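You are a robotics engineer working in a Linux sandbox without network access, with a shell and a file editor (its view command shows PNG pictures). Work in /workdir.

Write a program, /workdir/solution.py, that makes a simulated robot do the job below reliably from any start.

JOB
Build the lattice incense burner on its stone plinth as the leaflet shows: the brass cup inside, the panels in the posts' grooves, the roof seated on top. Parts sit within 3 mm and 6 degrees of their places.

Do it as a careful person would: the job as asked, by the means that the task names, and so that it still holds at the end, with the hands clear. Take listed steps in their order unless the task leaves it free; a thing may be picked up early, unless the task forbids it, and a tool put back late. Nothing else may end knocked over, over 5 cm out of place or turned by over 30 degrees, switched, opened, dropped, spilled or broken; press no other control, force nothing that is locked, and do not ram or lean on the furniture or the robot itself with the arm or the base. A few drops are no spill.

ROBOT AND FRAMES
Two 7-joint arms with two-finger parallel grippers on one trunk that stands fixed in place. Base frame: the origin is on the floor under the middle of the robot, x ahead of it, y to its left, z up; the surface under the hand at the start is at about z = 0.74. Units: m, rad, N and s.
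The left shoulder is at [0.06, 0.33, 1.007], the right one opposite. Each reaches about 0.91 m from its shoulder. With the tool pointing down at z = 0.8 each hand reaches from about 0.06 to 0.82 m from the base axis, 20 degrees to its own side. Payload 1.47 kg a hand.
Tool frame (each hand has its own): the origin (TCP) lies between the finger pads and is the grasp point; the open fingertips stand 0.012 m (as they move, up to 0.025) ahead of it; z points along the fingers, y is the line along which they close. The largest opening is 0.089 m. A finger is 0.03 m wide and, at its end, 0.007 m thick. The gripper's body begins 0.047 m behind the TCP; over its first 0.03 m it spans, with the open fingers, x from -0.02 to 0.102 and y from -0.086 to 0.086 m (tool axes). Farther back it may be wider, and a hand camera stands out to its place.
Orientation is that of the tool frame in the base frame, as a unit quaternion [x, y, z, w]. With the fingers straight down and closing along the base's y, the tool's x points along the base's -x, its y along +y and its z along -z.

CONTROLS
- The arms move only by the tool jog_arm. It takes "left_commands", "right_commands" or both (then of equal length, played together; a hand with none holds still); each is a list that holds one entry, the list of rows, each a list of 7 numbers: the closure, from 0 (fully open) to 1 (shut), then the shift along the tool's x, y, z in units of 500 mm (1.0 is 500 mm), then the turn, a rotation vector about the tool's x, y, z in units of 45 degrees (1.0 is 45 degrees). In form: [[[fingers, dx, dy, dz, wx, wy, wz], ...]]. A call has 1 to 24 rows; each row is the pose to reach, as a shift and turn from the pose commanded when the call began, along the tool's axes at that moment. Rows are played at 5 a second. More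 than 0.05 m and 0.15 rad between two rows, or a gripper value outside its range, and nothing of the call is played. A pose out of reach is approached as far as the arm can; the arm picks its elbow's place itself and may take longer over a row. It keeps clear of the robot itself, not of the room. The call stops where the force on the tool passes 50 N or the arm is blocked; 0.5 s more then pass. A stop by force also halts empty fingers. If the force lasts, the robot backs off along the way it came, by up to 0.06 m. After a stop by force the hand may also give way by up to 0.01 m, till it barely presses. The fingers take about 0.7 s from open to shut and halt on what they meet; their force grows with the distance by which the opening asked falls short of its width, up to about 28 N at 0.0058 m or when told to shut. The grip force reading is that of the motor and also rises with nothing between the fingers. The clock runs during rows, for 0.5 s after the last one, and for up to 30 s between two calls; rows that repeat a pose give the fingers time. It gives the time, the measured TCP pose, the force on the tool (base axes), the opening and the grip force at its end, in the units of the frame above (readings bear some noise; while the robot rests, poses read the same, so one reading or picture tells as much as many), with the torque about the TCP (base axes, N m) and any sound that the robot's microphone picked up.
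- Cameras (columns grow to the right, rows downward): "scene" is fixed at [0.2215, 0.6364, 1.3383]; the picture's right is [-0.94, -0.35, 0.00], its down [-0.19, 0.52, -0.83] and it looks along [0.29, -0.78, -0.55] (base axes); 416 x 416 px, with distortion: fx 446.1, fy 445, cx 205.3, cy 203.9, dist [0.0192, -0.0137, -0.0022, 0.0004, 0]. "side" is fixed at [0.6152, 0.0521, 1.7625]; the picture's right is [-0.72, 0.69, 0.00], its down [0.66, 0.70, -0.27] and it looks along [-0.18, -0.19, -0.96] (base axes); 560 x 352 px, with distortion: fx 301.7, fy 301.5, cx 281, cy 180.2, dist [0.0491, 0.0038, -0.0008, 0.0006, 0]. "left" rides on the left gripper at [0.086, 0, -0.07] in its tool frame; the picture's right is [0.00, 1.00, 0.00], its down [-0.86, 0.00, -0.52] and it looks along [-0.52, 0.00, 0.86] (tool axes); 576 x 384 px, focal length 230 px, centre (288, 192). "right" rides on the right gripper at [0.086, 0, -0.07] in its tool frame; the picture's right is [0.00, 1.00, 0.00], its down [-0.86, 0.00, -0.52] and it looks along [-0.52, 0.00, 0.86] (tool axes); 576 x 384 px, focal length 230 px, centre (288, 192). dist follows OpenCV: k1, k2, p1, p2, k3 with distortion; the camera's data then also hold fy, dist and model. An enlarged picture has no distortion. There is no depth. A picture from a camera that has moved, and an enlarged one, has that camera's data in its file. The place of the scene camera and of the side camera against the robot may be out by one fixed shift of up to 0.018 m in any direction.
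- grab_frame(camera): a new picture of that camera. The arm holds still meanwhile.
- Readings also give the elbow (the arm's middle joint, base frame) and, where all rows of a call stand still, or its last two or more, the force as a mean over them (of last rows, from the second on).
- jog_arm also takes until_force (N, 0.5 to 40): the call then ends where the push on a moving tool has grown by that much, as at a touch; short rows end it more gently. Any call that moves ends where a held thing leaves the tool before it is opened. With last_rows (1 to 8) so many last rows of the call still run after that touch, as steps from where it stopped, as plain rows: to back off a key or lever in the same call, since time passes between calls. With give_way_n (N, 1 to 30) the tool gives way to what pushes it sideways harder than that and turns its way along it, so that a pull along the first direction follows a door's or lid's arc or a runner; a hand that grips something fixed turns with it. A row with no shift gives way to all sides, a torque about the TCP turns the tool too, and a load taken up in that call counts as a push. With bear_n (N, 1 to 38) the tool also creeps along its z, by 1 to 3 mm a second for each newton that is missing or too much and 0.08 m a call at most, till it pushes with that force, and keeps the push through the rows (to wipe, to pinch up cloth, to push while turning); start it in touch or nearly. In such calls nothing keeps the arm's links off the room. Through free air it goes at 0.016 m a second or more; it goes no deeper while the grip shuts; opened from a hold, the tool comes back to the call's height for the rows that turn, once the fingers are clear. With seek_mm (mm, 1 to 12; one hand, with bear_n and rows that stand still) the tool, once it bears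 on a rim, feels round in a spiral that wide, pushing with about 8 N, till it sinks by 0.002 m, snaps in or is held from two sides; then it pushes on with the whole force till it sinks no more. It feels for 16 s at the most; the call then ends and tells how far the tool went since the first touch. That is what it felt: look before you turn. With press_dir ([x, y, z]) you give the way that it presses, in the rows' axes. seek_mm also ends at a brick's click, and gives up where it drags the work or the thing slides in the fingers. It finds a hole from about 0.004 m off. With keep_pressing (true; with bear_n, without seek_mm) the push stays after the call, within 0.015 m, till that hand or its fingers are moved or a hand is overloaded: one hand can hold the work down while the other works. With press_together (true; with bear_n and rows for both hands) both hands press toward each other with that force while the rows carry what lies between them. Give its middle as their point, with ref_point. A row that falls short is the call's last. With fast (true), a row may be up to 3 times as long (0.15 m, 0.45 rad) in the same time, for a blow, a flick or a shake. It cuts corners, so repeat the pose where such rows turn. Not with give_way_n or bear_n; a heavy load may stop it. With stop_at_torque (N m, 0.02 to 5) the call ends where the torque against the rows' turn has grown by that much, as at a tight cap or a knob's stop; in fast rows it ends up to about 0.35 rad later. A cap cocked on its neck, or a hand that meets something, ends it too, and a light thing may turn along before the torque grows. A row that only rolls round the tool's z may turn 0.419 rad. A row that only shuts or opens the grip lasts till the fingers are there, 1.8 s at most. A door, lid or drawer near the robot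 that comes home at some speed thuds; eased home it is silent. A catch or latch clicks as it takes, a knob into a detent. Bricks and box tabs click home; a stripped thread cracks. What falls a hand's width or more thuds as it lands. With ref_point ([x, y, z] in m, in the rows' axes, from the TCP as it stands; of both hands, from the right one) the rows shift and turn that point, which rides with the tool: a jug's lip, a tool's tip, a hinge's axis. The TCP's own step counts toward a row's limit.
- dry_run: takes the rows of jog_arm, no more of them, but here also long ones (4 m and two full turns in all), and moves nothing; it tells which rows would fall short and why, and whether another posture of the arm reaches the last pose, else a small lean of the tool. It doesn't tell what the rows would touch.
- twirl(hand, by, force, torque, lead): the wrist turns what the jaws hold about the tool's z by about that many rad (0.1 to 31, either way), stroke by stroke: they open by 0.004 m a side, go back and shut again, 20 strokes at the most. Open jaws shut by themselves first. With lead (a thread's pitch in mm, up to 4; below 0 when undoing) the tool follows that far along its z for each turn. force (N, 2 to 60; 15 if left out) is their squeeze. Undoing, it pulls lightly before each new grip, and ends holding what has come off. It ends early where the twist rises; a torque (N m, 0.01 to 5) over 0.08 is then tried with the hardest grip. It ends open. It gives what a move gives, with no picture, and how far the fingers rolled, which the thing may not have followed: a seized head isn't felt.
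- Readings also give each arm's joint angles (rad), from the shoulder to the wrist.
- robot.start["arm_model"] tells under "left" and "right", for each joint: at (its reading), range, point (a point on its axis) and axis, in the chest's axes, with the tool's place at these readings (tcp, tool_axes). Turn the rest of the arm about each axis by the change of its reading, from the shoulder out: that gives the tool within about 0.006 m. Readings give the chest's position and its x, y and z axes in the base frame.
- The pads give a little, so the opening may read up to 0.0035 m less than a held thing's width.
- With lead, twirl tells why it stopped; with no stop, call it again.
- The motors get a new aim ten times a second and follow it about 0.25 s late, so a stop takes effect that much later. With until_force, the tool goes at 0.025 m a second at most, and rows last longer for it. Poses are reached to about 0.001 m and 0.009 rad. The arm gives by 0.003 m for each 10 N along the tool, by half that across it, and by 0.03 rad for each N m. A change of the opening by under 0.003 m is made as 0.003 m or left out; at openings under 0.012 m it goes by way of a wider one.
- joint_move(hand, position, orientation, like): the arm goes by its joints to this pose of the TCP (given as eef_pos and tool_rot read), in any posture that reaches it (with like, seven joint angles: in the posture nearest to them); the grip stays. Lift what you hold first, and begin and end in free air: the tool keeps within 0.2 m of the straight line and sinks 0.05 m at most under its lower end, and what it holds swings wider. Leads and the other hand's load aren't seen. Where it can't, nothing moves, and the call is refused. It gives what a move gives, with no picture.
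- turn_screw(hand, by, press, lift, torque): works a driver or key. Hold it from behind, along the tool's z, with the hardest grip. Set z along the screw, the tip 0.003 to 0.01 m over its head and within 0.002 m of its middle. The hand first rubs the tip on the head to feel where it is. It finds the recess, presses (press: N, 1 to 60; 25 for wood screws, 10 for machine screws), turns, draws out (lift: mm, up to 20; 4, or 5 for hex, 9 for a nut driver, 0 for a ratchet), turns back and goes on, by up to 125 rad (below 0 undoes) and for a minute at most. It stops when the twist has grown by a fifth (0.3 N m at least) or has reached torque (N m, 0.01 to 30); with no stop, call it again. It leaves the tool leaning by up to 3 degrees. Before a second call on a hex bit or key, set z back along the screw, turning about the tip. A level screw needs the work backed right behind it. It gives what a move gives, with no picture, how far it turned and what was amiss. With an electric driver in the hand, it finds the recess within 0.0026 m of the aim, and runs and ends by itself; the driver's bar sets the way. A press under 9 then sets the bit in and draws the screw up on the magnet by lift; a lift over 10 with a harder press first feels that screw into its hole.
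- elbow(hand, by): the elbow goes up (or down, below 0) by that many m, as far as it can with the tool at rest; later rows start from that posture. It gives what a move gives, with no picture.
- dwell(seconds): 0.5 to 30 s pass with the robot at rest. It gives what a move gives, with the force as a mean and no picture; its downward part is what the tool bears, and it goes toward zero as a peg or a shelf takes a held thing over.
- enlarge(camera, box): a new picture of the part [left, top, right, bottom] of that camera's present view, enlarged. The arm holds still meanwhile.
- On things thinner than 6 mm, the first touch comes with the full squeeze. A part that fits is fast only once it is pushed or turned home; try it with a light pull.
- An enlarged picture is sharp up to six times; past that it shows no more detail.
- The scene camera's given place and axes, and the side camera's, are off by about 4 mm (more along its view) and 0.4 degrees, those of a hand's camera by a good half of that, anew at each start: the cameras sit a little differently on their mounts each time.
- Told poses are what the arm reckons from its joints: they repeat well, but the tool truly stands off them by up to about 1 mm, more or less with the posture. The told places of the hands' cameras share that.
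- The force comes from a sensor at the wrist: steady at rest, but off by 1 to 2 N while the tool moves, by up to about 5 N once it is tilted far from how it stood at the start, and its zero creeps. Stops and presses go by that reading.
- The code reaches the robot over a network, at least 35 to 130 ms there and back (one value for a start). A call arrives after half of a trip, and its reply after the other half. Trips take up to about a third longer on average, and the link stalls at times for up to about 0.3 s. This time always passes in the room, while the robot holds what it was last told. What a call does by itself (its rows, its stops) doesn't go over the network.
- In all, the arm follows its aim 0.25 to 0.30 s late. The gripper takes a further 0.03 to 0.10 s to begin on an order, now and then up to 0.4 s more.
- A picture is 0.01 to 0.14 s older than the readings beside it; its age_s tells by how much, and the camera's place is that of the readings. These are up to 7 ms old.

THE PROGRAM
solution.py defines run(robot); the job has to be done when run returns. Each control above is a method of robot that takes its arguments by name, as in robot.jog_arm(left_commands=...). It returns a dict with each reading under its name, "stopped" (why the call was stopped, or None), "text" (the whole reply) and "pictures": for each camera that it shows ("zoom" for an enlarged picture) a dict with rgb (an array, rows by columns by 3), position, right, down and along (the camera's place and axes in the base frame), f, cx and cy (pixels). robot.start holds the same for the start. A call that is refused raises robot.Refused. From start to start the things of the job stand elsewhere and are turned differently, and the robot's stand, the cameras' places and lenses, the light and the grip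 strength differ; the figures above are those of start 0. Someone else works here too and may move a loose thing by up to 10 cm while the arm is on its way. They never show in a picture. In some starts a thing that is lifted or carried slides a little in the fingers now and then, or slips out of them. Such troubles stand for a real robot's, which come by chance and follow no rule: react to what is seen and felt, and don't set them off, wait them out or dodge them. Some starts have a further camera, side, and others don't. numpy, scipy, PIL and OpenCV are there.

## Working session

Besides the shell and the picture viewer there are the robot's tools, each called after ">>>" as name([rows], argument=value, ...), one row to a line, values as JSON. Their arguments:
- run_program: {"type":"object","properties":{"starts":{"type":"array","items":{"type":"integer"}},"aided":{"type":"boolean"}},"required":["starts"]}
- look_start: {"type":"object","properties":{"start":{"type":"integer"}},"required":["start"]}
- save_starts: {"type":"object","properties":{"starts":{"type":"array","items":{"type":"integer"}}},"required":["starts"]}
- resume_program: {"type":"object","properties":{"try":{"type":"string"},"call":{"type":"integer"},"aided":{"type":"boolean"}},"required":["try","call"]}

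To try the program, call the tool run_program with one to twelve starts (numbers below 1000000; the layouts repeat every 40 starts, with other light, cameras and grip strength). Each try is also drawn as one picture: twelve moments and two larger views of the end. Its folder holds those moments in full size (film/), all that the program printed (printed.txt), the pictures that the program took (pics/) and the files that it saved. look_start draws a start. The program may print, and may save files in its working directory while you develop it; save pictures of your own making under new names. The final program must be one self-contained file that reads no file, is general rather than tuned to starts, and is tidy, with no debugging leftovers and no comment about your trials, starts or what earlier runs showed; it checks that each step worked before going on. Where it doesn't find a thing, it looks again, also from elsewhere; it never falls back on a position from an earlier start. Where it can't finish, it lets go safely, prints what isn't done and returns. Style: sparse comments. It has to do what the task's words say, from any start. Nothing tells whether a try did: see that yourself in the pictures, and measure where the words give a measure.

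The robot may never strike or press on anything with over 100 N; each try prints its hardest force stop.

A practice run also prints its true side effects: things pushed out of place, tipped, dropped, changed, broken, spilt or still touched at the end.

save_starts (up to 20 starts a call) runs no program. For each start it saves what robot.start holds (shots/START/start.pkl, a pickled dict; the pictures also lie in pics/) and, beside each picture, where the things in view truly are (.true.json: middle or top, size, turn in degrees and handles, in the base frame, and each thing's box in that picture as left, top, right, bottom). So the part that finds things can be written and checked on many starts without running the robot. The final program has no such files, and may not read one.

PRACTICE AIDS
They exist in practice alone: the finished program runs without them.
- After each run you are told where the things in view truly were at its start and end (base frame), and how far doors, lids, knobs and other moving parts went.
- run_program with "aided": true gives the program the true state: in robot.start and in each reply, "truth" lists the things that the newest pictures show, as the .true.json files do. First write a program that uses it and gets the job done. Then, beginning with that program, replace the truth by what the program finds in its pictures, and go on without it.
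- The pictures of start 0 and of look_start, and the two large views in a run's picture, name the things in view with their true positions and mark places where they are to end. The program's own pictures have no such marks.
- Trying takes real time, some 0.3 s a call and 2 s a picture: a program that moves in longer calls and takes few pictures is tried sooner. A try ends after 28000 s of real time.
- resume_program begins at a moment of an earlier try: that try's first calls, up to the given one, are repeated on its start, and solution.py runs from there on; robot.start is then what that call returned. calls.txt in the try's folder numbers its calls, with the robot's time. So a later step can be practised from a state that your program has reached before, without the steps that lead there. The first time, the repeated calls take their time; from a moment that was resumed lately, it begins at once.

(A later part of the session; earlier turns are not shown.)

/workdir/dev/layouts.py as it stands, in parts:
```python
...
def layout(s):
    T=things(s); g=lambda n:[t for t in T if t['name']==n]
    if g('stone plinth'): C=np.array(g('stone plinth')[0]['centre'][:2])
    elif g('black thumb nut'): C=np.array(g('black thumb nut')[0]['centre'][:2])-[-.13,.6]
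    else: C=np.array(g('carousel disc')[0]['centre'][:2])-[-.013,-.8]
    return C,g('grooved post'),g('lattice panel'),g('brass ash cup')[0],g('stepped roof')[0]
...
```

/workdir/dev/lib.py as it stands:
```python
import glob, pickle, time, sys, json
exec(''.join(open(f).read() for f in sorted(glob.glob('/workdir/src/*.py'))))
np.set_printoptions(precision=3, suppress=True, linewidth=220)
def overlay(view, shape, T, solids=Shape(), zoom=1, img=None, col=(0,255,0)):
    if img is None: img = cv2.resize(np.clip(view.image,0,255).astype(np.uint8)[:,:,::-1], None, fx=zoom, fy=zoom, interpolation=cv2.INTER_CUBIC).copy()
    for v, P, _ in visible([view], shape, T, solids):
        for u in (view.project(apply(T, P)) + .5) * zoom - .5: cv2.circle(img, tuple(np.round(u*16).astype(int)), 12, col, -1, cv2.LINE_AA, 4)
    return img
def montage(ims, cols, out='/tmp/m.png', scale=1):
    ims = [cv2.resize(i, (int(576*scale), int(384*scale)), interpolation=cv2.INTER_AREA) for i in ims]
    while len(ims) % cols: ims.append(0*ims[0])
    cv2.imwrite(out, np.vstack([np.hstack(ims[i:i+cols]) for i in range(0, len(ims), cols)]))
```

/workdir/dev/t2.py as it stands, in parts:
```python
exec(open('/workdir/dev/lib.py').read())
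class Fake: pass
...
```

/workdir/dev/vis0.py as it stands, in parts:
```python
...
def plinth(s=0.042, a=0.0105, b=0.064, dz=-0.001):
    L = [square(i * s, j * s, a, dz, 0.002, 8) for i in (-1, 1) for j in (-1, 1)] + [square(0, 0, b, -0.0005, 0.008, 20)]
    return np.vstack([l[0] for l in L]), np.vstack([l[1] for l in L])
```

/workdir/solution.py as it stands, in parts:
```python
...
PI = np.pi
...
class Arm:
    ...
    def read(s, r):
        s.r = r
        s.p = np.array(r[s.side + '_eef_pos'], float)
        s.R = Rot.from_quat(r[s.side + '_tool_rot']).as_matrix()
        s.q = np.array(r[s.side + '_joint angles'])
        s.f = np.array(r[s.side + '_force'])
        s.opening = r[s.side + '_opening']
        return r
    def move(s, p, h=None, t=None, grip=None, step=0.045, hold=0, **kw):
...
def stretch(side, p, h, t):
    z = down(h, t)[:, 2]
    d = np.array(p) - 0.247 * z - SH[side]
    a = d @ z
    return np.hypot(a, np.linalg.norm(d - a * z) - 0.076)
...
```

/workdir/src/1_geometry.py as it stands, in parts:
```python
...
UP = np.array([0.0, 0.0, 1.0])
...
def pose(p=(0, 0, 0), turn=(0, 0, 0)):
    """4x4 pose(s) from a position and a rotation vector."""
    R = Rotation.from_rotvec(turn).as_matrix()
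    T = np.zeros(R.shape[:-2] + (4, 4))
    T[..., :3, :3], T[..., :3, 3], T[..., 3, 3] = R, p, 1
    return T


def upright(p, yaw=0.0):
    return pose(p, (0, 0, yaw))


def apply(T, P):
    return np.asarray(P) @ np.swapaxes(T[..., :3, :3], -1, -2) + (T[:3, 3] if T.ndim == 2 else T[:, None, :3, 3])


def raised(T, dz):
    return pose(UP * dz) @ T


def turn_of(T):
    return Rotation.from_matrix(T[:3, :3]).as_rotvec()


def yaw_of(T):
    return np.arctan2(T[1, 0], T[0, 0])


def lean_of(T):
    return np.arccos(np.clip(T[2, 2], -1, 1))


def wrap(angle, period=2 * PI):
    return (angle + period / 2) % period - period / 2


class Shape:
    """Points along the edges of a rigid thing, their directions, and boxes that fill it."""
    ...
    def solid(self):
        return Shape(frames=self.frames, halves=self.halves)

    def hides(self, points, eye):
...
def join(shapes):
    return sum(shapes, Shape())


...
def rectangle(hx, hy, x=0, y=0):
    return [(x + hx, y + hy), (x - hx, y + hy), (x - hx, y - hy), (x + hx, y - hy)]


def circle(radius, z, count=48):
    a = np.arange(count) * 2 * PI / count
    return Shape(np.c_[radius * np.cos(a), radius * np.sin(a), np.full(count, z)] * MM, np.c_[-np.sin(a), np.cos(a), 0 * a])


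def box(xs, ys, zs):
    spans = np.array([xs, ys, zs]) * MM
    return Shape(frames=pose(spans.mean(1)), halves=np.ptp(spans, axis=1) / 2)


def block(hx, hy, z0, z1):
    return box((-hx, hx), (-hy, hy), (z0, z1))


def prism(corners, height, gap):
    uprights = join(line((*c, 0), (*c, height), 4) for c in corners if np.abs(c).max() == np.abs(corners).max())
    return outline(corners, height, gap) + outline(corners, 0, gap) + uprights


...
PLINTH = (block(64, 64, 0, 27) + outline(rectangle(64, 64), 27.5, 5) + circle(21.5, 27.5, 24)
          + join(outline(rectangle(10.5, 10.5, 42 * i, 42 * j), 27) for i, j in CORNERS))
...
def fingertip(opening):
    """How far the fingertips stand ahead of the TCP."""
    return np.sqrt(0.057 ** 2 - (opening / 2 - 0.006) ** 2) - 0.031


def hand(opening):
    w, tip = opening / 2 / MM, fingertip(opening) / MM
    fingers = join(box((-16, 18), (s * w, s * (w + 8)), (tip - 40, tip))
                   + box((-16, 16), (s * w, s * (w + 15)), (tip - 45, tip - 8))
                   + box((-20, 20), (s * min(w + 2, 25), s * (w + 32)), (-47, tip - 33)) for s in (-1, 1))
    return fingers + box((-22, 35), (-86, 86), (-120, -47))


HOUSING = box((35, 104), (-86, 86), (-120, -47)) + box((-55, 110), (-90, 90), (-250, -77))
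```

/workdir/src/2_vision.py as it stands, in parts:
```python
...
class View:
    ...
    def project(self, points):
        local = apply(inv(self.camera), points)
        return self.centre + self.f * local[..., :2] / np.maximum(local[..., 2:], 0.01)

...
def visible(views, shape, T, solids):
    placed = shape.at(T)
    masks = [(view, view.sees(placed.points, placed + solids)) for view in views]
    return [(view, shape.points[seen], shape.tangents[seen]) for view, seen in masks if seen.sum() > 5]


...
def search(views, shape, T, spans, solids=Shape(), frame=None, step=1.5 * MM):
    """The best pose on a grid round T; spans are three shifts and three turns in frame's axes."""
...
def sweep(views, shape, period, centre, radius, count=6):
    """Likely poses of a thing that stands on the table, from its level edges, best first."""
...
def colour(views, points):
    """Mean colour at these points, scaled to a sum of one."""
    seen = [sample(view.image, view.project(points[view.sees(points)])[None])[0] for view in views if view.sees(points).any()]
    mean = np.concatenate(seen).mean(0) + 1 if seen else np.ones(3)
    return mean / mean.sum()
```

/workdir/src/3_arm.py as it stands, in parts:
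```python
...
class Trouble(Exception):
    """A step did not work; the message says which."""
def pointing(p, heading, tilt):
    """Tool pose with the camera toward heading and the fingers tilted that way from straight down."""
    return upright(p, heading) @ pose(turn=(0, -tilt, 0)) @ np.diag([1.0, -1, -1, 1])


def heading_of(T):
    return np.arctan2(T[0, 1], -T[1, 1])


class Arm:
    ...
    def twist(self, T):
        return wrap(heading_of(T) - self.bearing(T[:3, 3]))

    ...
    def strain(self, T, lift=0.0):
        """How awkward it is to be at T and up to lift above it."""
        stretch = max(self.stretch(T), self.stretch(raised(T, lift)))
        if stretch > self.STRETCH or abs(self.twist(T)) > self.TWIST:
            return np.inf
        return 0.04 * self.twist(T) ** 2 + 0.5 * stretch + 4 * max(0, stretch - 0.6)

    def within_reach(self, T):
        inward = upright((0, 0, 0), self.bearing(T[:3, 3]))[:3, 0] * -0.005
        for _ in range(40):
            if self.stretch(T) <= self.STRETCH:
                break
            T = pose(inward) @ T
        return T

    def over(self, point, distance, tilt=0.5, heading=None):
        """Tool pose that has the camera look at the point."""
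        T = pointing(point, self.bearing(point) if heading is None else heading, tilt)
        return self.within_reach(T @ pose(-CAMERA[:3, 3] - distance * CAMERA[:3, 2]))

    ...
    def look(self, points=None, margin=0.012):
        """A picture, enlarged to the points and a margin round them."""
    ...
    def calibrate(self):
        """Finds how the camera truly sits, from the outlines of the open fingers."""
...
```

```bash
cd /workdir && cat > src/4_task.py <<'EOF'


# ---------------------------------------------------------------- the job

class Kind:
    """A kind of part. Lengths in mm: width between the fingers, their gape on the way in, the
    fingertips' height over its underside, how far it must rise to come free and how deep it is
    set in. It can be gripped from so many sides and seated in so many turns."""

    def __init__(self, name, shape, seats, width, gape, tips, lift, depth, sides, turns):
        self.name, self.shape, self.seats, self.sides, self.turns = name, shape, seats, sides, turns
        self.width, self.gape, self.tips, self.lift, self.depth = np.array([width, gape, tips, lift, depth]) * MM
        self.round = shape is CUP


KINDS = cup, post, panel, roof = (
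    Kind('cup', CUP, [CUP_SEAT], 40, 62, 8, 15, 6, 12, 12),
    Kind('post', POST, POST_SEATS, 20, 42, 68, 22, 18, 4, 1),
    Kind('panel', PANEL, PANEL_SEATS, 5, 24, 50, 28, 84, 2, 2),
    Kind('roof', ROOF, [ROOF_SEAT], 24, 52, 30, 15, 6, 8, 4))


class Thing:
    def __init__(self, shape, T, kind=None, holder=None):
        self.shape, self.T, self.kind, self.holder = shape, T, kind, holder
        self.seat, self.tries = None, 0

    def placed(self):
        return self.shape.at(self.T)


def quarter_turns(T):
    return [T @ upright((0, 0, 0), k * PI / 2) for k in range(4)]


class Builder:
    def __init__(self, robot):
        self.arms = [Arm(robot, 'left'), Arm(robot, 'right')]
        self.plinth, self.parts, self.holders = None, [], []
        self.part, self.held = None, None

    # ---- what stands where

    def world(self, *without):
        things = [self.plinth, *self.holders, *self.parts]
        return join(t.placed() for t in things if t and t not in without and not (t is self.part and self.held is not None))

    def burner(self):
        """The plinth with the parts that are seated, in the plinth's frame."""
        return PLINTH + join(p.shape.at(inv(self.plinth.T) @ p.T) for p in self.parts if p.seat is not None)

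    def best_of(self, views, shape, period, centre, radius, test=lambda T: True):
        fits = []
        for T in sweep(views, shape, period, centre, radius):
            if test(T):
                T = search(views, shape, T, (3 * MM, 3 * MM, 0, 0, 0, 0.03 * (period > 0.1)))
                fits.append(fit(views, shape, T, (3 * MM, 3 * MM, MM, 0, 0, 0.05 * (period > 0.1))))
        return max(fits, key=lambda f: f[1], default=(None, 0.0))

    def find_free(self, views, kind, centre, radius):
        """The cup or the roof, standing on the table."""
        def coloured(T):
            red, green, blue = colour(views, apply(T, circle(*((16, 22) if kind is cup else (5, 50)), 12).points))
            return min(red, green) > 1.25 * blue if kind is cup else red > 1.8 * green

        T, match = self.best_of(views, kind.shape, 0.01 if kind.round else PI / 2, centre, radius, coloured)
        return T if match > 0.45 else None

    def survey(self):
        views = []
        for x, ys in ((0.60, (0.44, 0.25, 0.06)), (0.46, (0.58, 0.35, 0.12))):
            for arm in self.arms:
                for y in ys:
                    self.travel(arm, pointing((x, y * arm.sign, 1.06), 0, 0.42))
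                    views.append(arm.look())
            T, match = self.best_of(views, PLINTH, PI / 2, (0.55, 0), 0.42)
            if match < 0.45:
                continue
            free = [self.find_free(views, kind, T[:3, 3], 0.54) for kind in (cup, roof)]
            racks = [self.best_of(views, holder + join(shape.at(s) for s in slots), PI, T[:3, 3], 0.48)
                     for holder, shape, slots in RACKS]
            if all(f is not None for f in free) and min(match for _, match in racks) > 0.3:
                break
        else:
            raise Trouble('the kit was not found')
        self.plinth = Thing(PLINTH, T @ upright((0, 0, 0), wrap(yaw_of(T), PI / 2) - yaw_of(T)))
        self.parts = [Thing(kind.shape, T, kind) for kind, T in zip((cup, roof), free)]
        for kind, (shape, _, slots), (T, _) in zip((post, panel), RACKS, racks):
            self.holders.append(Thing(shape, T))
            self.parts += [Thing(kind.shape, T @ slot, kind, self.holders[-1]) for slot in slots]

    def locate(self, view, part, span=6 * MM):
        """Measures a part that stands about where it was last seen. Returns whether it is there."""
        solids, turn = self.world(part).solid(), 0 if part.kind.round else 0.08
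        T = search([view], part.shape, part.T, (span, span, 0, 0, 0, turn), solids)
        starts = quarter_turns(T) if part.kind is post else [T]
        T, match = max((fit([view], part.shape, T, (3 * MM, 3 * MM, MM, 0.004, 0.004, turn), solids) for T in starts),
                       key=lambda f: f[1])
        if match > 0.45:
            part.T = T
        return match > 0.45

    def find_again(self, part):
        """Looks round for a part that is not where it was, with its holder if it has one."""
        thing = part.holder or part
        members = [p for p in self.parts if p.holder is thing]
        shape = thing.shape + join(p.shape.at(inv(thing.T) @ p.T) for p in members)
        centre, views = thing.T[:3, 3], []
        for radius, offsets in ((0.24, (0.08, -0.08)), (0.42, (0.25, -0.25))):
            for dy in offsets:
                arm = self.nearest(centre + [0, dy, 0])
                self.travel(arm, arm.over(centre + [0, dy, 0], 0.36), OPEN)
                views.append(arm.look())
            if members:
                T, match = self.best_of(views, shape, 2 * PI, centre, radius)
                T = T if match > 0.3 else None
            else:
                T = self.find_free(views, part.kind, centre, radius)
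            if T is not None:
                for p in members:
                    p.T = T @ inv(thing.T) @ p.T
                thing.T = T
                return
        raise Trouble(f'the {part.kind.name} was not found again')

    def read_grooves(self):
        posts = [p for p in self.parts if p.kind is post]
        for part in posts:
            for _ in range(2):
                top = apply(part.T, (0, 0, 0.102))
                arm = self.nearest(top)
                self.travel(arm, arm.over(top, 0.17), OPEN)
                if self.locate(arm.look(part.placed().points), part):
                    break
                self.find_again(part)

    def measure_plinth(self, arm):
        for tilt, distance in ((0.5, 0.26), (0.7, 0.3), (0.35, 0.3)):
            self.travel(arm, arm.over(apply(self.plinth.T, (0, 0, 0.028)), distance, tilt), OPEN)
            if not arm.calibrated:
                arm.calibrate()
            view = arm.look(self.plinth.placed().points)
            T = search([view], PLINTH, self.plinth.T, (6 * MM, 6 * MM, 0, 0, 0, 0.04))
            T, match = fit([view], PLINTH, T, (3 * MM, 3 * MM, 3 * MM, 0, 0, 0.05))
            if match > 0.5:
                self.plinth.T = T
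                if arm.calibrated:
                    return

    def fault(self, part, seat):
        """How far a part is off its seat, as a share of what is allowed."""
        off = inv(self.plinth.T @ seat) @ part.T
        middle = np.array([0, 0, part.shape.points[:, 2].max() / 2])
        turn = 0 if part.kind.round else wrap(yaw_of(off), 2 * PI / part.kind.turns)
        return max(norm(apply(off, middle) - middle) / (3 * MM), np.hypot(lean_of(off), turn) / np.radians(6))

    def inspect(self, arm):
        """Looks at the burner and measures every seated part; one that sits badly counts as not seated."""
        seated = [p for p in self.parts if p.seat is not None]
        closed = any(p.kind is roof for p in seated)
        self.travel(arm, arm.over(apply(self.plinth.T, (0, 0, 0.1)), 0.22, 0.5), OPEN)
        view = arm.look(self.burner().at(self.plinth.T).points)
        T, match = fit([view], PLINTH, self.plinth.T, (2 * MM, 2 * MM, MM, 0, 0, 0.01), self.world(self.plinth).solid())
        for part in seated:
            part.T = T @ inv(self.plinth.T) @ part.T
        self.plinth.T = T
        for part in seated:
            if closed and part.kind is not roof:
                continue
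            solids = self.world(part).solid()
            sigmas = {cup: (2 * MM, 2 * MM, 2 * MM, 0.03, 0.03, 0), post: (0.3 * MM, 0.3 * MM, 2 * MM, 0.02, 0.02, 0.03),
                      panel: (MM, MM, 2 * MM, 0.02, 0.02, 0.02), roof: (2 * MM, 2 * MM, 3 * MM, 0.03, 0.03, 0.03)}[part.kind]
            part.T, match = fit([view], part.shape, part.T, sigmas, solids)
            if match < 0.35 or self.fault(part, part.seat) > 0.9:
                part.seat = None

    # ---- moving about

    def nearest(self, point):
        return min(self.arms, key=lambda arm: norm(point - arm.shoulder))

    def room(self, T, opening, points):
        """Distance from the hand at T, and from what it holds, to the points."""
        body = hand(opening) + HOUSING + (self.part.shape.at(self.held).solid() if self.held is not None else Shape())
        return body.at(T).distance(points)

    def travel(self, arm, goal, opening=None):
        """Goes to the goal over whatever is in the way, after the other arm has made room."""
        for other in self.arms:
            if other is not arm and norm(other.aim - other.rest) > 0.05:
                self.go(other, other.rest)
        self.go(arm, goal, opening)

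    def go(self, arm, goal, opening=None):
        points, width = self.world().points[::2], max(arm.opening, opening or 0)
        margin = min(0.02, 0.9 * self.room(arm.aim, arm.opening, points), 0.9 * self.room(goal, width, points))
        for z in np.arange(min(arm.aim[2, 3], goal[2, 3]), 1.12, 0.015):
            route = [arm.aim] + [arm.within_reach(raised(T, max(0, z - T[2, 3]))) for T in (arm.aim, goal)] + [goal]
            if all(self.room(T, width, points) > (margin if k < 0.02 else 0.02)
                   for T in arm.way(route[1], route[2], 0.015)
                   for k in [min(norm(T - route[0]), norm(T - goal))]):
                break
        for a, b in zip(route, route[1:]):
            if norm(b - a) > 1e-4:
                arm.move(b, 0.04 if self.held is None else 0.03)
            if opening:
                arm.grip(opening)

    # ---- picking and placing

    def plans(self, part, seat):
        """Ways to bring the part to the seat, easiest first: cost, arm, the tool's pose on the part, the goal."""
        kind, found = part.kind, []
        for arm, tilt, side in itertools.product(self.arms, np.arange(0.1, 0.85, 0.07).tolist() + [0], range(kind.sides)):
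            z = kind.tips + fingertip(kind.width) * np.cos(tilt) + 0.017 * np.sin(tilt)
            grip = pointing((0, 0, z), 2 * PI * side / kind.sides, tilt)
            taking = arm.strain(part.T @ grip, kind.lift) + abs(tilt - 0.1) + tilt ** 2
            for turn in range(kind.turns if taking < np.inf else 0):
                goal = seat @ upright((0, 0, 0), 2 * PI * turn / kind.turns)
                found.append((taking + arm.strain(self.plinth.T @ goal @ grip, kind.depth + 0.006), arm, grip, goal))
        return sorted((f for f in found if f[0] < np.inf), key=lambda f: f[0])

    def choose(self, kind):
        """The next part of this kind and its seat, so that all of them can be reached."""
        parts = [p for p in self.parts if p.kind is kind and p.seat is None]
        seats = [s for s in kind.seats if not any(p.seat is s for p in self.parts)]
        costs = [[min((plan[0] for plan in self.plans(part, seat)), default=9.0) for part in parts] for seat in seats]
        order = min(itertools.permutations(range(len(parts))), key=lambda o: sum(costs[s][p] ** 2 for s, p in enumerate(o)))
        return parts[order[0]], seats[0]

    def plan(self, part, seat):
        points = self.world(part).points
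        plans = self.plans(part, seat)
        for margin in (0.012, 0.004):
            for _, arm, grip, goal in plans:
                if all(self.room(part.T @ grip @ pose(-back * UP), part.kind.gape, points) > margin for back in (0, 0.03, 0.06)):
                    return arm, grip, goal
        raise Trouble(f'the {part.kind.name} is out of reach')

    def take(self, arm, part, grip):
        kind = part.kind
        self.travel(arm, arm.within_reach(part.T @ grip @ pose(-0.06 * UP)), kind.gape)
        before = part.T
        if not self.locate(arm.look(part.placed().points), part):
            raise Trouble(f'the {kind.name} is not where it was')
        if norm(turn_of(inv(before) @ part.T)) > 0.5:
            raise Trouble(f'the {kind.name} faces another way')
        arm.move(part.T @ grip @ pose(-0.035 * UP))
        if arm.move(part.T @ grip, 0.01, touch=6) or not self.locate(arm.look(part.placed().points), part):
            arm.move(raised(arm.aim, 0.06), 0.02)
            raise Trouble(f'the fingers did not get round the {kind.name}')
        arm.move(part.T @ grip)
        arm.grip(0)
        if abs(arm.opening - kind.width) > 3 * MM:
            arm.grip(kind.gape)
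            arm.move(raised(arm.aim, 0.06), 0.02)
            raise Trouble(f'the {kind.name} was not gripped')
        held = inv(arm.tool) @ part.T
        self.part, self.held = part, pose(-UP * 0) @ self.centred(held, inv(grip))
        part.holder = None
        arm.move(raised(arm.aim, kind.lift), 0.01)

    @staticmethod
    def centred(held, meant):
        """The pads centre and square a part; along them it stays as it stood."""
        pitch = turn_of(held @ inv(meant))[1]
        T = pose(turn=(0, pitch, 0)) @ meant
        T[:3, 3] = held[:3, 3] * [1, 0, 1]
        return T

    def measure_held(self, arm, views):
        part, tool = self.part, views[0].tool
        frame, spin = upright(tool[:3, 3], heading_of(tool)), 0.1 * (part.kind is roof)
        sigmas = (3 * MM, 0.3 * MM, 3 * MM, 0.003 + spin / 10, 0.05, 0.003 + spin)
        sigmas = sigmas if not part.kind.round else (3 * MM, 0.3 * MM, 3 * MM, 0.01, 0.1, 0)
        T, match = fit(views, part.shape, tool @ self.held, sigmas, frame=frame)
        slipped = search(views, part.shape, T, (0.012, 0, 0.015, 0, 0.3, 0), frame=frame, step=2 * MM)
        slipped, better = fit(views, part.shape, slipped, sigmas, frame=frame)
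        if better > match + 0.05:
            T, match = slipped, better
        if match < 0.3 or abs(arm.opening - part.kind.width) > 3 * MM:
            raise Trouble(f'the {part.kind.name} is no longer held well')
        self.held = inv(tool) @ T

    def measure_burner(self, views):
        solids = self.part.shape.at(views[0].tool @ self.held).solid()
        T, match = fit(views, self.burner(), self.plinth.T, (2 * MM, 2 * MM, MM, 0.001, 0.001, 0.005), solids)
        if match > 0.3:
            for part in self.parts:
                if part.seat is not None:
                    part.T = T @ inv(self.plinth.T) @ part.T
            self.plinth.T = T

    def mouth(self, goal):
        """The seat in the world, moved to where the tops of the posts round it stand."""
        T = self.plinth.T @ goal
        posts = [p for p in self.parts if p.kind is post and p.seat is not None]
        near = [p for p in posts if norm(p.T[:2, 3] - T[:2, 3]) < 0.07]
        if self.part.kind not in (panel, roof) or not near:
            return T
        meant = np.array([apply(self.plinth.T @ p.seat, (0, 0, 0.102))[:2] @ [1, 1j] for p in near])
        tops = np.array([apply(p.T, (0, 0, 0.102))[:2] @ [1, 1j] for p in near])
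        shift, turn = (tops - meant).mean(), np.angle(((tops - tops.mean()) * (meant - meant.mean()).conj()).sum())
        return pose((shift.real, shift.imag, 0)) @ T @ upright((0, 0, 0), turn)

    def sight(self, arm):
        held = self.part.shape.at(arm.tool @ self.held).points
        views = [arm.look(held), arm.look(self.burner().at(self.plinth.T).points, 0.005)]
        self.measure_held(arm, views)
        self.measure_burner(views)

    def put(self, arm, goal):
        """Lowers the held part into its seat by touch; where it catches, it is lifted and aimed anew."""
        kind = self.part.kind

        def tool(height, nudge=(0, 0)):
            return raised(self.mouth(goal) @ pose((*nudge, 0)), height) @ inv(self.held)

        self.travel(arm, arm.within_reach(tool(kind.depth + 0.022)))
        self.sight(arm)
        for nudge in np.array([(0, 0), (0, 0), (1, 0), (-1, 0), (0, 1), (0, -1), (0, 0)]) * MM:
            arm.move(tool(kind.depth + 0.005), 0.01)
            self.sight(arm)
            arm.move(tool(kind.depth + 0.003, nudge), 0.01)
            stages = [(kind.depth - 0.005, 0.001, 3), (0.004, 0.003, 6), (-0.003, 0.0008, 5)]
            for height, step, force in stages:
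                if tool(height)[2, 3] < arm.aim[2, 3] and arm.move(tool(height, nudge if height > 0.004 else (0, 0)), step, force):
                    break
            self.measure_held(arm, [arm.look(self.part.shape.at(arm.tool @ self.held).points)])
            if (arm.tool @ self.held)[2, 3] - self.mouth(goal)[2, 3] < 2.2 * MM:
                return
            arm.move(raised(arm.aim, tool(kind.depth + 0.005)[2, 3] - arm.aim[2, 3]), 0.01)
        raise Trouble(f'the {kind.name} did not go in')

    def release(self, arm):
        part = self.part
        part.T = arm.tool @ self.held
        self.held = None
        arm.grip(part.kind.gape)
        arm.move(arm.within_reach(raised(arm.aim, 0.05)), 0.02)

    def install(self, part, seat):
        arm, grip, goal = self.plan(part, seat)
        if not arm.calibrated:
            self.measure_plinth(arm)
        self.take(arm, part, grip)
        self.put(arm, goal)
        self.release(arm)
        part.seat, part.T = seat, self.mouth(goal) if part.kind is not post else self.plinth.T @ goal
        self.inspect(arm)

    def build(self):
        self.survey()
        for arm in self.arms[::-1]:
            self.measure_plinth(arm)
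        self.read_grooves()
        while True:
            kind = next((k for k in KINDS if any(p.kind is k and p.seat is None for p in self.parts)), None)
            if kind is None:
                return
            part, seat = self.choose(kind)
            part.tries += 1
            if part.tries > 4:
                raise Trouble(f'the {kind.name} could not be seated')
            try:
                self.install(part, seat)
            except Trouble as trouble:
                print(trouble)
                if self.held is not None:
                    raise
                self.find_again(part)


RACKS = ((POST_HOLDER, block(10, 10, 0, 102) + prism(rectangle(10, 10), 102, 1.5), POST_SLOTS), (PANEL_HOLDER, PANEL, PANEL_SLOTS))


def run(robot):
    builder = Builder(robot)
    try:
        builder.build()
    except Trouble as trouble:
        print('Not finished:', trouble)
    if builder.held is None:
        for arm in builder.arms:
            builder.go(arm, arm.rest)
EOF
cat > dev/dbg.py <<'EOF'


# ================= development only
import sys as _sys, time as _time, pickle as _pickle, traceback as _tb
np.set_printoptions(precision=2, suppress=True, linewidth=200)
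_LOG = open('log.txt', 'w'); _N = dict(call=0, pic=0, fit=0, depth=0)
def log(*a): print('%4d' % _N['call'], ' ' * _N['depth'] + ' '.join(str(x) for x in a), file=_LOG); _LOG.flush()
def _p(T): return '(%.1f %.1f %.1f|%.1f %.1f)' % (*(T[:3, 3] * 1e3), np.degrees(yaw_of(T)), np.degrees(lean_of(T)))
_names = {id(v): k for k, v in dict(POST=POST, PANEL=PANEL, CUP=CUP, ROOF=ROOF, PLINTH=PLINTH).items()}
_fit = fit
def fit(views, shape, T, sigmas, solids=Shape(), frame=None):
    R, q = _fit(views, shape, T, sigmas, solids, frame)
    who = _sys._getframe(1).f_code.co_name
    if who == '<genexpr>': who = _sys._getframe(2).f_code.co_name
    if who != 'best_of':
        F = T if frame is None else frame; d = inv(F) @ R @ inv(T) @ F
        log('fit', who, _names.get(id(shape), '?'), 'pic', [v.n for v in views], 'q %.2f' % q, _p(R), 'd', np.r_[d[:3, 3], turn_of(d)] * 1e3)
        for v in views:
            for _, P, _t in visible([v], shape, R, solids): v.marks.append(v.project(apply(R, P)))
    return R, q
_vinit = View.__init__; _views = []
def _init(self, picture, mount, opening):
    _vinit(self, picture, mount, opening); self.n = _N['pic']; _N['pic'] += 1; self.marks = []
    _views.append(dict(n=self.n, jpg=cv2.imencode('.jpg', picture['rgb'][:, :, ::-1], [1, 97])[1], pic={k: v for k, v in picture.items() if k != 'rgb'}, mount=mount, opening=opening, marks=self.marks, call=_N['call']))
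View.__init__ = _init
def _trace(cls, name, show=lambda *a: ''):
    f = getattr(cls, name)
    def g(self, *a, **k):
        log('>', name, show(self, *a)); _N['depth'] += 1
        try: return f(self, *a, **k)
        except Trouble as e: log('! TROUBLE', e); raise
        finally: _N['depth'] -= 1
    setattr(cls, name, g)
for _n in ('survey', 'find_again', 'read_grooves', 'measure_plinth', 'inspect', 'release', 'recover', 'set_down', 'rescue', 'hand_over', 'find_fallen', 'stand_up'):
    if hasattr(Builder, _n): _trace(Builder, _n)
_trace(Builder, 'take', lambda s, arm, part, grip, *a: '%s %s %s tilt %.2f twist %.2f stretch %.3f' % (arm.side, part.kind.name, _p(part.T), PI - lean_of(part.T @ grip), arm.twist(part.T @ grip), arm.stretch(part.T @ grip)))
_trace(Builder, 'put', lambda s, arm, goal, *a: '%s twist %.2f stretch %.3f' % (_p(s.plinth.T @ goal), arm.twist(s.plinth.T @ goal @ inv(s.held)), arm.stretch(raised(s.plinth.T @ goal @ inv(s.held), s.part.kind.depth))))
_best = Builder.best_of
def _b(self, views, shape, *a, **k):
    T, q = _best(self, views, shape, *a, **k); log('best_of', _names.get(id(shape), '?'), 'q %.2f' % q, None if T is None else _p(T), [v.n for v in views]); return T, q
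Builder.best_of = _b
_play = Arm.play
def _pl(self, poses, **o):
    r = _play(self, poses, **o)
    e = inv(poses[-1]) @ self.tool
    if r or o or norm(e[:3, 3]) > .002 or norm(turn_of(e)) > .02:
        log('move', self.side, o, 'to', _p(poses[-1]), 'err', (self.tool[:3, 3] - poses[-1][:3, 3]) * 1e3, '%.0f mrad' % (norm(turn_of(e)) * 1e3), 'open %.1f' % (self.opening * 1e3), (r or '')[:110].replace('the force on the tool changed by as much as was asked', 'TOUCH').split('; the comm')[0])
    return r
Arm.play = _pl
class _Robot:
    def __init__(s, r): s.r, s.start, s.Refused = r, r.start, r.Refused
    def __getattr__(s, n):
        def f(**k):
            _N['call'] += 1; rep = getattr(s.r, n)(**k)
            for l in rep['text'].split('\n'):
                if l and not l.startswith(('left', 'right', 'chest', 'time', 'truth', 'stopped')) and n == 'jog_arm': log('TEXT', l[:200])
            return rep
        return f
_run = run; _binit = Builder.__init__; _B = []
def _bi(self, robot): _binit(self, robot); _B.append(self)
Builder.__init__ = _bi
def run(robot):
    t0 = _time.process_time()
    try: _run(_Robot(robot))
    except Exception: log(_tb.format_exc()); print('CRASH')
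    for p in _B[0].parts: log('end', p.kind.name, _p(p.T), p.seat is not None and 'fault %.2f' % _B[0].fault(p, p.seat), 'tries', p.tries)
    log('cpu %.0f' % (_time.process_time() - t0))
    _pickle.dump(_views, open('views.pkl', 'wb'))
EOF
cat > dev/build.sh <<'EOF'
#!/bin/sh
cd /workdir
if [ "$1" = final ]; then cat src/*.py > solution.py; else cat src/*.py dev/dbg.py > solution.py; fi
python -c "import ast;ast.parse(open('solution.py').read())"
EOF
cat > dev/show.py <<'EOF'
# show.py run cols scale n... : pictures of a run with the fitted edges (n<0 or 'n-' : no marks)
exec(open('/workdir/dev/lib.py').read())
V=pickle.load(open(glob.glob(f'/workdir/runs/{sys.argv[1]}*')[0]+'/views.pkl','rb')); ims=[]
for a in sys.argv[4:]:
    v=V[int(a.rstrip('-'))]; img=cv2.imdecode(v['jpg'],1)
    if not a.endswith('-'):
        for m in v['marks']:
            for u in m: cv2.circle(img,tuple(np.round(u*16).astype(int)),10,(0,255,0),-1,cv2.LINE_AA,4)
    cv2.putText(img,a,(4,16),0,.6,(0,255,255),2); ims.append(img)
montage(ims,int(sys.argv[2]),scale=float(sys.argv[3]))
EOF
chmod +x dev/build.sh; dev/build.sh
cat > dev/t3.py <<'EOF'
exec(open('/workdir/dev/lib.py').read())
sys.path.insert(0,'dev'); from layouts import layout
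class Fake: pass
for s in range(40):
    r=Fake(); r.start=pickle.load(open(f'shots/{s}/start.pkl','rb')); B=Builder(r)
    C,posts,panels,c,ro=layout(s); B.plinth=Thing(PLINTH,upright((*C,.74)))
    for k,L in zip(KINDS,([c],posts,panels,[ro])):
        B.parts+=[Thing(k.shape,upright((*t['centre'][:2],t['foot_top_z'][0]),np.radians(t['yaw'])),k) for t in L]
    out=[]; t0=time.time()
    for k in KINDS:
        for _ in k.seats:
            if not any(p.kind is k and p.seat is None for p in B.parts): out.append('?'); continue
            p,seat=B.choose(k)
            try:
                a,g,goal=B.plan(p,seat); out.append('%s%.2f'%(a.side[0],PI-lean_of(g)))
            except Trouble: out.append('XXXXX')
            p.seat=seat; p.T=B.plinth.T@seat
    if any(o=='XXXXX' or float(o[1:] or 0)>.35 for o in out): print(s,C,' '.join(out),'%.1f'%(time.time()-t0))
EOF
python dev/t3.py
```

```text
0 [ 0.54 -0.04] r0.10 l0.10 r0.10 l0.10 l0.10 XXXXX XXXXX XXXXX r0.10 l0.10 1.1
1 [0.64 0.11] r0.10 l0.10 l0.10 l0.10 l0.10 XXXXX XXXXX l0.10 l0.10 l0.10 0.8
2 [ 0.54 -0.04] r0.10 l0.10 r0.10 l0.10 l0.10 XXXXX XXXXX XXXXX r0.10 l0.10 0.9
3 [ 0.54 -0.04] r0.10 l0.10 l0.10 l0.10 l0.10 XXXXX XXXXX XXXXX r0.10 l0.10 1.0
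4 [ 0.59 -0.04] r0.10 l0.10 r0.10 l0.10 l0.10 XXXXX XXXXX XXXXX r0.10 l0.10 0.9
5 [ 0.64 -0.04] r0.31 l0.10 l0.24 l0.10 l0.10 XXXXX XXXXX XXXXX r0.10 l0.10 1.1
6 [ 0.54 -0.04] r0.10 l0.10 l0.10 l0.10 l0.10 XXXXX XXXXX XXXXX r0.10 l0.10 1.3
7 [ 0.64 -0.04] l0.10 l0.10 l0.24 l0.10 l0.10 XXXXX XXXXX XXXXX r0.10 l0.10 1.3
8 [0.69 0.11] l0.66 l0.10 l0.10 l0.10 l0.10 XXXXX XXXXX r0.31 l0.10 l0.10 2.8
9 [ 0.54 -0.04] r0.10 l0.10 l0.10 l0.10 l0.10 XXXXX XXXXX XXXXX r0.10 l0.10 1.1
10 [ 0.54 -0.04] r0.10 l0.10 r0.10 l0.10 l0.10 XXXXX XXXXX r0.10 r0.10 l0.10 1.0
11 [ 0.64 -0.04] r0.10 l0.10 l0.24 l0.10 l0.10 XXXXX XXXXX XXXXX r0.10 l0.10 1.1
12 [0.64 0.06] l0.10 l0.10 l0.10 l0.10 l0.10 XXXXX XXXXX r0.10 l0.10 l0.10 0.9
13 [0.69 0.16] l0.10 l0.10 l0.10 l0.10 l0.10 XXXXX XXXXX l0.10 l0.10 l0.10 1.0
14 [0.64 0.11] l0.24 l0.10 l0.10 l0.10 l0.10 XXXXX XXXXX XXXXX l0.10 l0.10 1.3
15 [0.64 0.11] l0.10 l0.10 l0.10 l0.10 l0.10 XXXXX XXXXX r0.10 l0.31 l0.10 0.9
16 [0.69 0.16] l0.10 l0.10 l0.10 l0.10 l0.10 XXXXX XXXXX XXXXX l0.17 l0.10 1.2
17 [ 0.54 -0.04] r0.31 l0.10 r0.10 l0.10 l0.10 XXXXX XXXXX XXXXX r0.10 l0.10 1.4
18 [0.64 0.11] l0.10 l0.10 l0.10 l0.10 l0.10 XXXXX XXXXX r0.10 l0.10 l0.10 0.9
19 [0.69 0.06] l0.24 l0.10 l0.17 l0.10 l0.10 XXXXX XXXXX r0.10 l0.17 l0.10 1.2
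20 [0.69 0.06] r0.17 l0.10 l0.17 l0.10 l0.10 XXXXX XXXXX r0.10 l0.10 l0.10 0.9
21 [0.64 0.01] r0.17 l0.10 l0.10 l0.10 l0.10 XXXXX XXXXX XXXXX r0.10 l0.10 1.1
22 [0.64 0.11] l0.10 l0.10 l0.10 l0.10 l0.10 XXXXX XXXXX r0.10 l0.31 l0.10 0.8
23 [ 0.54 -0.04] r0.10 l0.10 r0.10 l0.10 l0.10 XXXXX XXXXX XXXXX r0.10 l0.10 1.0
24 [ 0.54 -0.04] r0.10 l0.10 l0.10 l0.10 l0.10 XXXXX XXXXX XXXXX r0.10 r0.10 0.9
25 [0.64 0.06] r0.10 l0.10 l0.10 l0.10 l0.10 XXXXX XXXXX r0.10 l0.10 l0.10 0.7
26 [0.69 0.01] r0.10 l0.24 l0.31 l0.10 l0.10 XXXXX XXXXX XXXXX r0.24 l0.10 0.7
27 [0.64 0.06] l0.10 l0.10 l0.10 l0.10 l0.10 XXXXX XXXXX r0.10 l0.10 l0.10 0.9
28 [0.64 0.06] l0.10 l0.10 l0.10 l0.10 l0.10 XXXXX XXXXX r0.10 l0.10 l0.10 1.1
29 [0.69 0.06] l0.10 l0.10 l0.17 l0.00 l0.10 XXXXX XXXXX r0.10 r0.38 l0.10 1.0
30 [0.69 0.16] l0.31 l0.10 l0.10 l0.10 l0.10 XXXXX XXXXX l0.10 l0.10 l0.10 2.5
31 [0.64 0.06] l0.10 l0.10 l0.10 l0.10 l0.10 XXXXX XXXXX XXXXX r0.17 l0.10 2.9
32 [0.64 0.06] r0.10 l0.10 l0.10 l0.10 l0.10 XXXXX XXXXX XXXXX r0.17 l0.10 1.4
33 [ 0.54 -0.04] l0.66 l0.10 r0.10 l0.10 l0.10 XXXXX XXXXX XXXXX r0.10 l0.10 9.2
34 [0.69 0.06] l0.10 l0.24 l0.17 l0.10 l0.10 XXXXX XXXXX r0.10 l0.10 l0.10 1.3
35 [0.64 0.01] r0.17 l0.10 l0.17 l0.10 l0.10 XXXXX XXXXX XXXXX r0.10 l0.10 2.0
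36 [0.64 0.11] l0.10 l0.10 l0.10 l0.10 l0.10 XXXXX XXXXX r0.10 l0.10 l0.10 1.1
37 [ 0.59 -0.04] r0.10 l0.10 r0.10 l0.10 l0.10 XXXXX XXXXX XXXXX r0.10 l0.10 1.3
38 [ 0.54 -0.04] r0.10 l0.10 l0.10 l0.10 l0.10 XXXXX XXXXX r0.10 r0.10 l0.10 1.3
39 [0.64 0.06] l0.10 l0.10 l0.10 l0.10 l0.10 XXXXX XXXXX r0.10 l0.17 l0.10 1.3
```

```bash
cd /workdir && python - <<'EOF'
import re
p='src/1_geometry.py'; s=open(p).read()
s=s.replace("""                   + box((-20, 20), (s * min(w + 2, 25), s * (w + 32)), (-47, tip - 33)) for s in (-1, 1))""",
"""                   + box((-20, 20), (s * (w + 2), s * (w + 24)), (-47, tip - 42))
                   + box((-20, 20), (s * min(w + 2, 12), s * 72), (-47, -32)) for s in (-1, 1))""")
open(p,'w').write(s)
p='src/4_task.py'; s=open(p).read()
a=s.index("    def plan(self, part, seat):"); b=s.index("    def take(")
s=s[:a]+'''    def plan(self, part, seat):
        """The easiest of the plans that leave the hand room."""
        points, rooms, best = self.world(part).points, {}, (np.inf,)
        for cost, arm, grip, goal in self.plans(part, seat):
            if cost > best[0]:
                break
            if id(grip) not in rooms:
                rooms[id(grip)] = min(self.room(part.T @ grip @ pose(-back * UP), part.kind.gape, points) for back in (0, 0.03, 0.06))
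            cost += 50 * max(0, 0.012 - rooms[id(grip)])
            if rooms[id(grip)] > 0.003 and cost < best[0]:
                best = cost, arm, grip, goal
        if best[0] == np.inf:
            raise Trouble(f'the {part.kind.name} is out of reach')
        return best[1:]

'''+s[b:]
open(p,'w').write(s)
EOF
python dev/t3.py
cat > dev/t4.py <<'EOF'
exec(open('/workdir/dev/lib.py').read())
ims=[]
for f in ('011_start0/hoverfull0','010_start0/hoverfull0','010_start0/cup2','005_start0/survey'):
    p=pickle.load(open(f'runs/{f}.pkl','rb')); v=View(p,np.eye(4),p['opening'])
    uv=np.stack(np.meshgrid(np.arange(576),np.arange(384)),-1).reshape(-1,2); P=apply(v.camera,np.c_[(uv-v.centre)/v.f,np.ones(len(uv))]*.3)
    m=v.hand.hides(P,v.camera[:3,3]).reshape(384,576).astype(np.uint8); img=(255*(p['rgb'][:,:,::-1]/255)**.6).astype(np.uint8).copy()
    cv2.drawContours(img,cv2.findContours(m,cv2.RETR_LIST,cv2.CHAIN_APPROX_NONE)[0],-1,(0,255,0),1); ims.append(img)
montage(ims,2,scale=.8)
EOF
python dev/t4.py
```

```text
8 [0.69 0.11] l0.00 l0.10 l0.10 l0.10 l0.10 l0.52 r0.31 r0.31 l0.10 l0.10 1.0
13 [0.69 0.16] l0.10 l0.10 l0.10 l0.10 l0.10 XXXXX l0.10 l0.10 l0.10 l0.10 0.8
16 [0.69 0.16] l0.10 l0.10 l0.10 l0.10 l0.10 l0.10 r0.45 l0.10 l0.17 l0.10 0.7
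19 [0.69 0.06] l0.24 l0.17 l0.17 l0.10 l0.10 l0.38 r0.17 r0.10 l0.17 l0.10 0.8
20 [0.69 0.06] r0.24 l0.10 l0.17 l0.10 l0.10 l0.38 r0.17 r0.10 l0.10 l0.10 0.7
25 [0.64 0.06] r0.10 l0.10 l0.10 l0.10 l0.10 r0.38 r0.10 r0.10 l0.10 l0.10 0.7
26 [0.69 0.01] r0.10 l0.24 l0.31 l0.10 l0.10 l0.52 r0.10 r0.10 r0.24 l0.10 0.7
29 [0.69 0.06] l0.10 l0.10 l0.17 l0.10 l0.10 l0.38 r0.17 r0.10 r0.38 l0.10 0.7
33 [ 0.54 -0.04] l0.52 l0.10 l0.10 l0.10 l0.10 r0.10 r0.10 r0.10 r0.10 l0.10 1.7
34 [0.69 0.06] l0.10 l0.17 l0.17 l0.10 l0.10 l0.38 r0.17 r0.10 l0.10 l0.10 0.7
```

View /tmp/m.png

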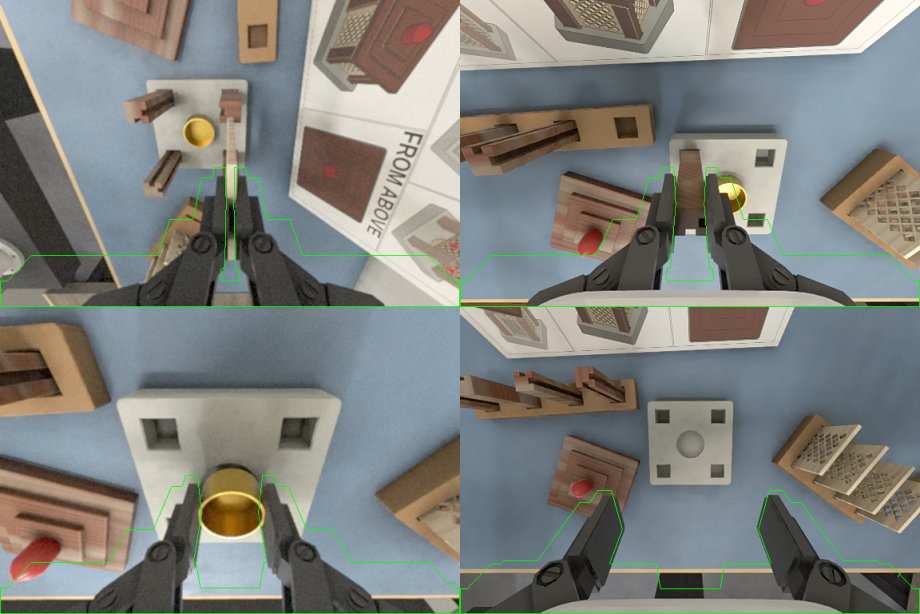

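```bash
cd /workdir && sed -i 's/box((-16, 18), (s \* w/box((-15, 15), (s * w/; s/box((-16, 16), (s \* w/box((-14, 14), (s * w/; s/box((-20, 20), (s \* (w + 2)/box((-18, 18), (s * (w + 2)/; s/box((-20, 20), (s \* min/box((-18, 18), (s * min/; s/box((-22, 35), (-86/box((-22, 31), (-86/; s/HOUSING = box((35, 104)/HOUSING = box((31, 104)/' src/1_geometry.py && cat > dev/t5.py <<'EOF'
exec(open('/workdir/dev/lib.py').read())
sys.path.insert(0,'dev'); from layouts import layout
class Fake: pass
for s in (13,33):
    r=Fake(); r.start=pickle.load(open(f'shots/{s}/start.pkl','rb')); B=Builder(r)
    C,posts,panels,c,ro=layout(s); B.plinth=Thing(PLINTH,upright((*C,.74)))
    print(C,[(t['centre'][:2],t['yaw']) for t in panels+posts+[c,ro]])
EOF
python dev/t5.py
```

```text
[0.69 0.16] [([0.643, 0.042], -19.0), ([0.629, 0.001], -19.0), ([0.615, -0.041], -19.0), ([0.601, -0.083], -19.0), ([0.738, 0.503], -86.0), ([0.742, 0.438], 4.0), ([0.747, 0.373], -86.0), ([0.751, 0.308], -176.0), ([0.539, 0.167], -22.0), ([0.599, 0.41], -157.0)]
[ 0.54 -0.04] [([0.437, -0.201], 20.0), ([0.452, -0.242], 20.0), ([0.467, -0.283], 20.0), ([0.482, -0.325], 20.0), ([0.6, 0.287], -93.0), ([0.597, 0.222], -3.0), ([0.594, 0.157], -93.0), ([0.591, 0.092], 177.0), ([0.525, 0.095], -17.0), ([0.401, 0.184], -162.0)]
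```

```bash
cd /workdir && sed -i 's/(s \* min(w + 2, 12), s \* 72)/(s * min(w + 2, 12), s * (w + 36))/' src/1_geometry.py && python - <<'EOF'
p='src/4_task.py'; s=open(p).read()
a=s.index("    def choose(self, kind):"); b=s.index("    def take(")
s=s[:a]+'''    def plan(self, part, seat):
        """The easiest of the plans that leave the hand room, or an infinite cost."""
        points, rooms, best = self.world(part).points, {}, (np.inf, None, None, None)
        for cost, arm, grip, goal in self.plans(part, seat):
            if cost > best[0]:
                break
            if id(grip) not in rooms:
                rooms[id(grip)] = min(self.room(part.T @ grip @ pose(-back * UP), part.kind.gape, points) for back in (0, 0.03, 0.06))
            cost += 50 * max(0, 0.012 - rooms[id(grip)])
            if rooms[id(grip)] > 0.003 and cost < best[0]:
                best = cost, arm, grip, goal
        return best

    def choose(self, kind):
        """The next part of this kind and its seat, so that all of them can be reached."""
        parts = [p for p in self.parts if p.kind is kind and p.seat is None]
        seats = [s for s in kind.seats if not any(p.seat is s for p in self.parts)]
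        costs = [[min(self.plan(part, seat)[0], 9) for part in parts] for seat in seats]
        order = min(itertools.permutations(range(len(parts))), key=lambda o: sum(costs[s][p] ** 2 for s, p in enumerate(o)))
        return parts[order[0]], seats[0]

'''+s[b:]
s=s.replace("""        arm, grip, goal = self.plan(part, seat)
""","""        _, arm, grip, goal = self.plan(part, seat)
        if arm is None:
            raise Trouble(f'the {part.kind.name} is out of reach')
""")
open(p,'w').write(s)
EOF
sed -i "s/a,g,goal=B.plan(p,seat); out/_,a,g,goal=B.plan(p,seat); out/; s/except Trouble/except AttributeError/" dev/t3.py; python dev/t3.py; dev/build.sh
```

```text
8 [0.69 0.11] l0.00 l0.10 l0.10 l0.10 l0.10 l0.52 r0.31 r0.31 l0.10 l0.10 1.8
16 [0.69 0.16] l0.10 l0.10 l0.10 l0.10 l0.10 l0.10 r0.45 l0.10 l0.17 l0.10 1.3
19 [0.69 0.06] l0.24 l0.17 l0.17 l0.10 l0.10 l0.38 r0.17 r0.10 l0.17 l0.10 1.6
20 [0.69 0.06] r0.24 l0.10 l0.17 l0.10 l0.10 l0.38 r0.17 r0.10 l0.10 l0.10 1.3
26 [0.69 0.01] r0.10 l0.24 l0.31 l0.10 l0.10 l0.52 r0.10 r0.10 r0.24 l0.10 1.4
29 [0.69 0.06] l0.10 l0.10 l0.17 l0.10 l0.10 l0.38 r0.17 r0.10 r0.38 l0.10 1.4
33 [ 0.54 -0.04] l0.52 l0.10 l0.10 l0.10 l0.10 r0.10 r0.10 r0.10 r0.10 l0.10 3.4
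34 [0.69 0.06] l0.10 l0.17 l0.17 l0.10 l0.10 l0.38 r0.17 r0.10 l0.10 l0.10 1.2
```

>>> run_program(starts=[0])

```text
start 0: the program ran to its end; ended at 152 s after 118 calls; force stops 1, the hardest at 62 N; side effects: ib post3 is still touched; picture: runs/013_start0/film.png
truly, at the start (base frame, m): brass ash cup middle [0.465, -0.431, 0.752], turned 90.0 degrees; grooved post middle [0.603, 0.266, 0.797], turned -86.0 degrees; grooved post middle [0.607, 0.201, 0.797], turned 4.0 degrees; grooved post middle [0.611, 0.136, 0.797], turned -86.0 degrees; grooved post middle [0.615, 0.071, 0.797], turned -176.0 degrees; lattice panel middle [0.535, -0.221, 0.787], turned -35.0 degrees; lattice panel middle [0.509, -0.257, 0.787], turned -35.0 degrees; lattice panel middle [0.484, -0.293, 0.787], turned -35.0 degrees; lattice panel middle [0.459, -0.329, 0.787], turned -35.0 degrees; stepped roof middle [0.475, 0.125, 0.769], turned -111.0 degrees; panel holder middle [0.497, -0.275, 0.753], turned -125.0 degrees; stone plinth middle [0.54, -0.04, 0.754], turned -90.0 degrees; post holder middle [0.609, 0.169, 0.75], turned -86.0 degrees; leaflet middle [0.777, 0.039, 0.873], turned -88.0 degrees
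truly, at the end (base frame, m): brass ash cup middle [0.541, -0.04, 0.774], turned 180.0 degrees; grooved post middle [0.583, 0.002, 0.801], turned -180.0 degrees; grooved post middle [0.607, 0.201, 0.797], turned 4.0 degrees; grooved post middle [0.611, 0.136, 0.797], turned -86.0 degrees; grooved post middle [0.588, -0.004, 0.904], turned 180.0 degrees; lattice panel middle [0.535, -0.221, 0.787], turned -35.0 degrees; lattice panel middle [0.509, -0.257, 0.787], turned -35.0 degrees; lattice panel middle [0.484, -0.293, 0.787], turned -35.0 degrees; lattice panel middle [0.459, -0.329, 0.787], turned -35.0 degrees; stepped roof middle [0.475, 0.125, 0.769], turned -111.0 degrees; stone plinth middle [0.54, -0.04, 0.754], turned -90.0 degrees; leaflet middle [0.777, 0.039, 0.873], turned -88.0 degrees; post holder middle [0.609, 0.169, 0.75], turned -86.0 degrees; panel holder middle [0.497, -0.275, 0.753], turned -125.0 degrees
the left arm stopped in row 4 (left hand): the force on the tool passed its limit at 62 N (the readings are from after the stop); the commanded pose is now the measured one
Not finished: the left arm stopped in row 4 (left hand): the force on the tool passed its limit at 62 N (the readings are from after the stop); the commanded pose is now the measured one
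```

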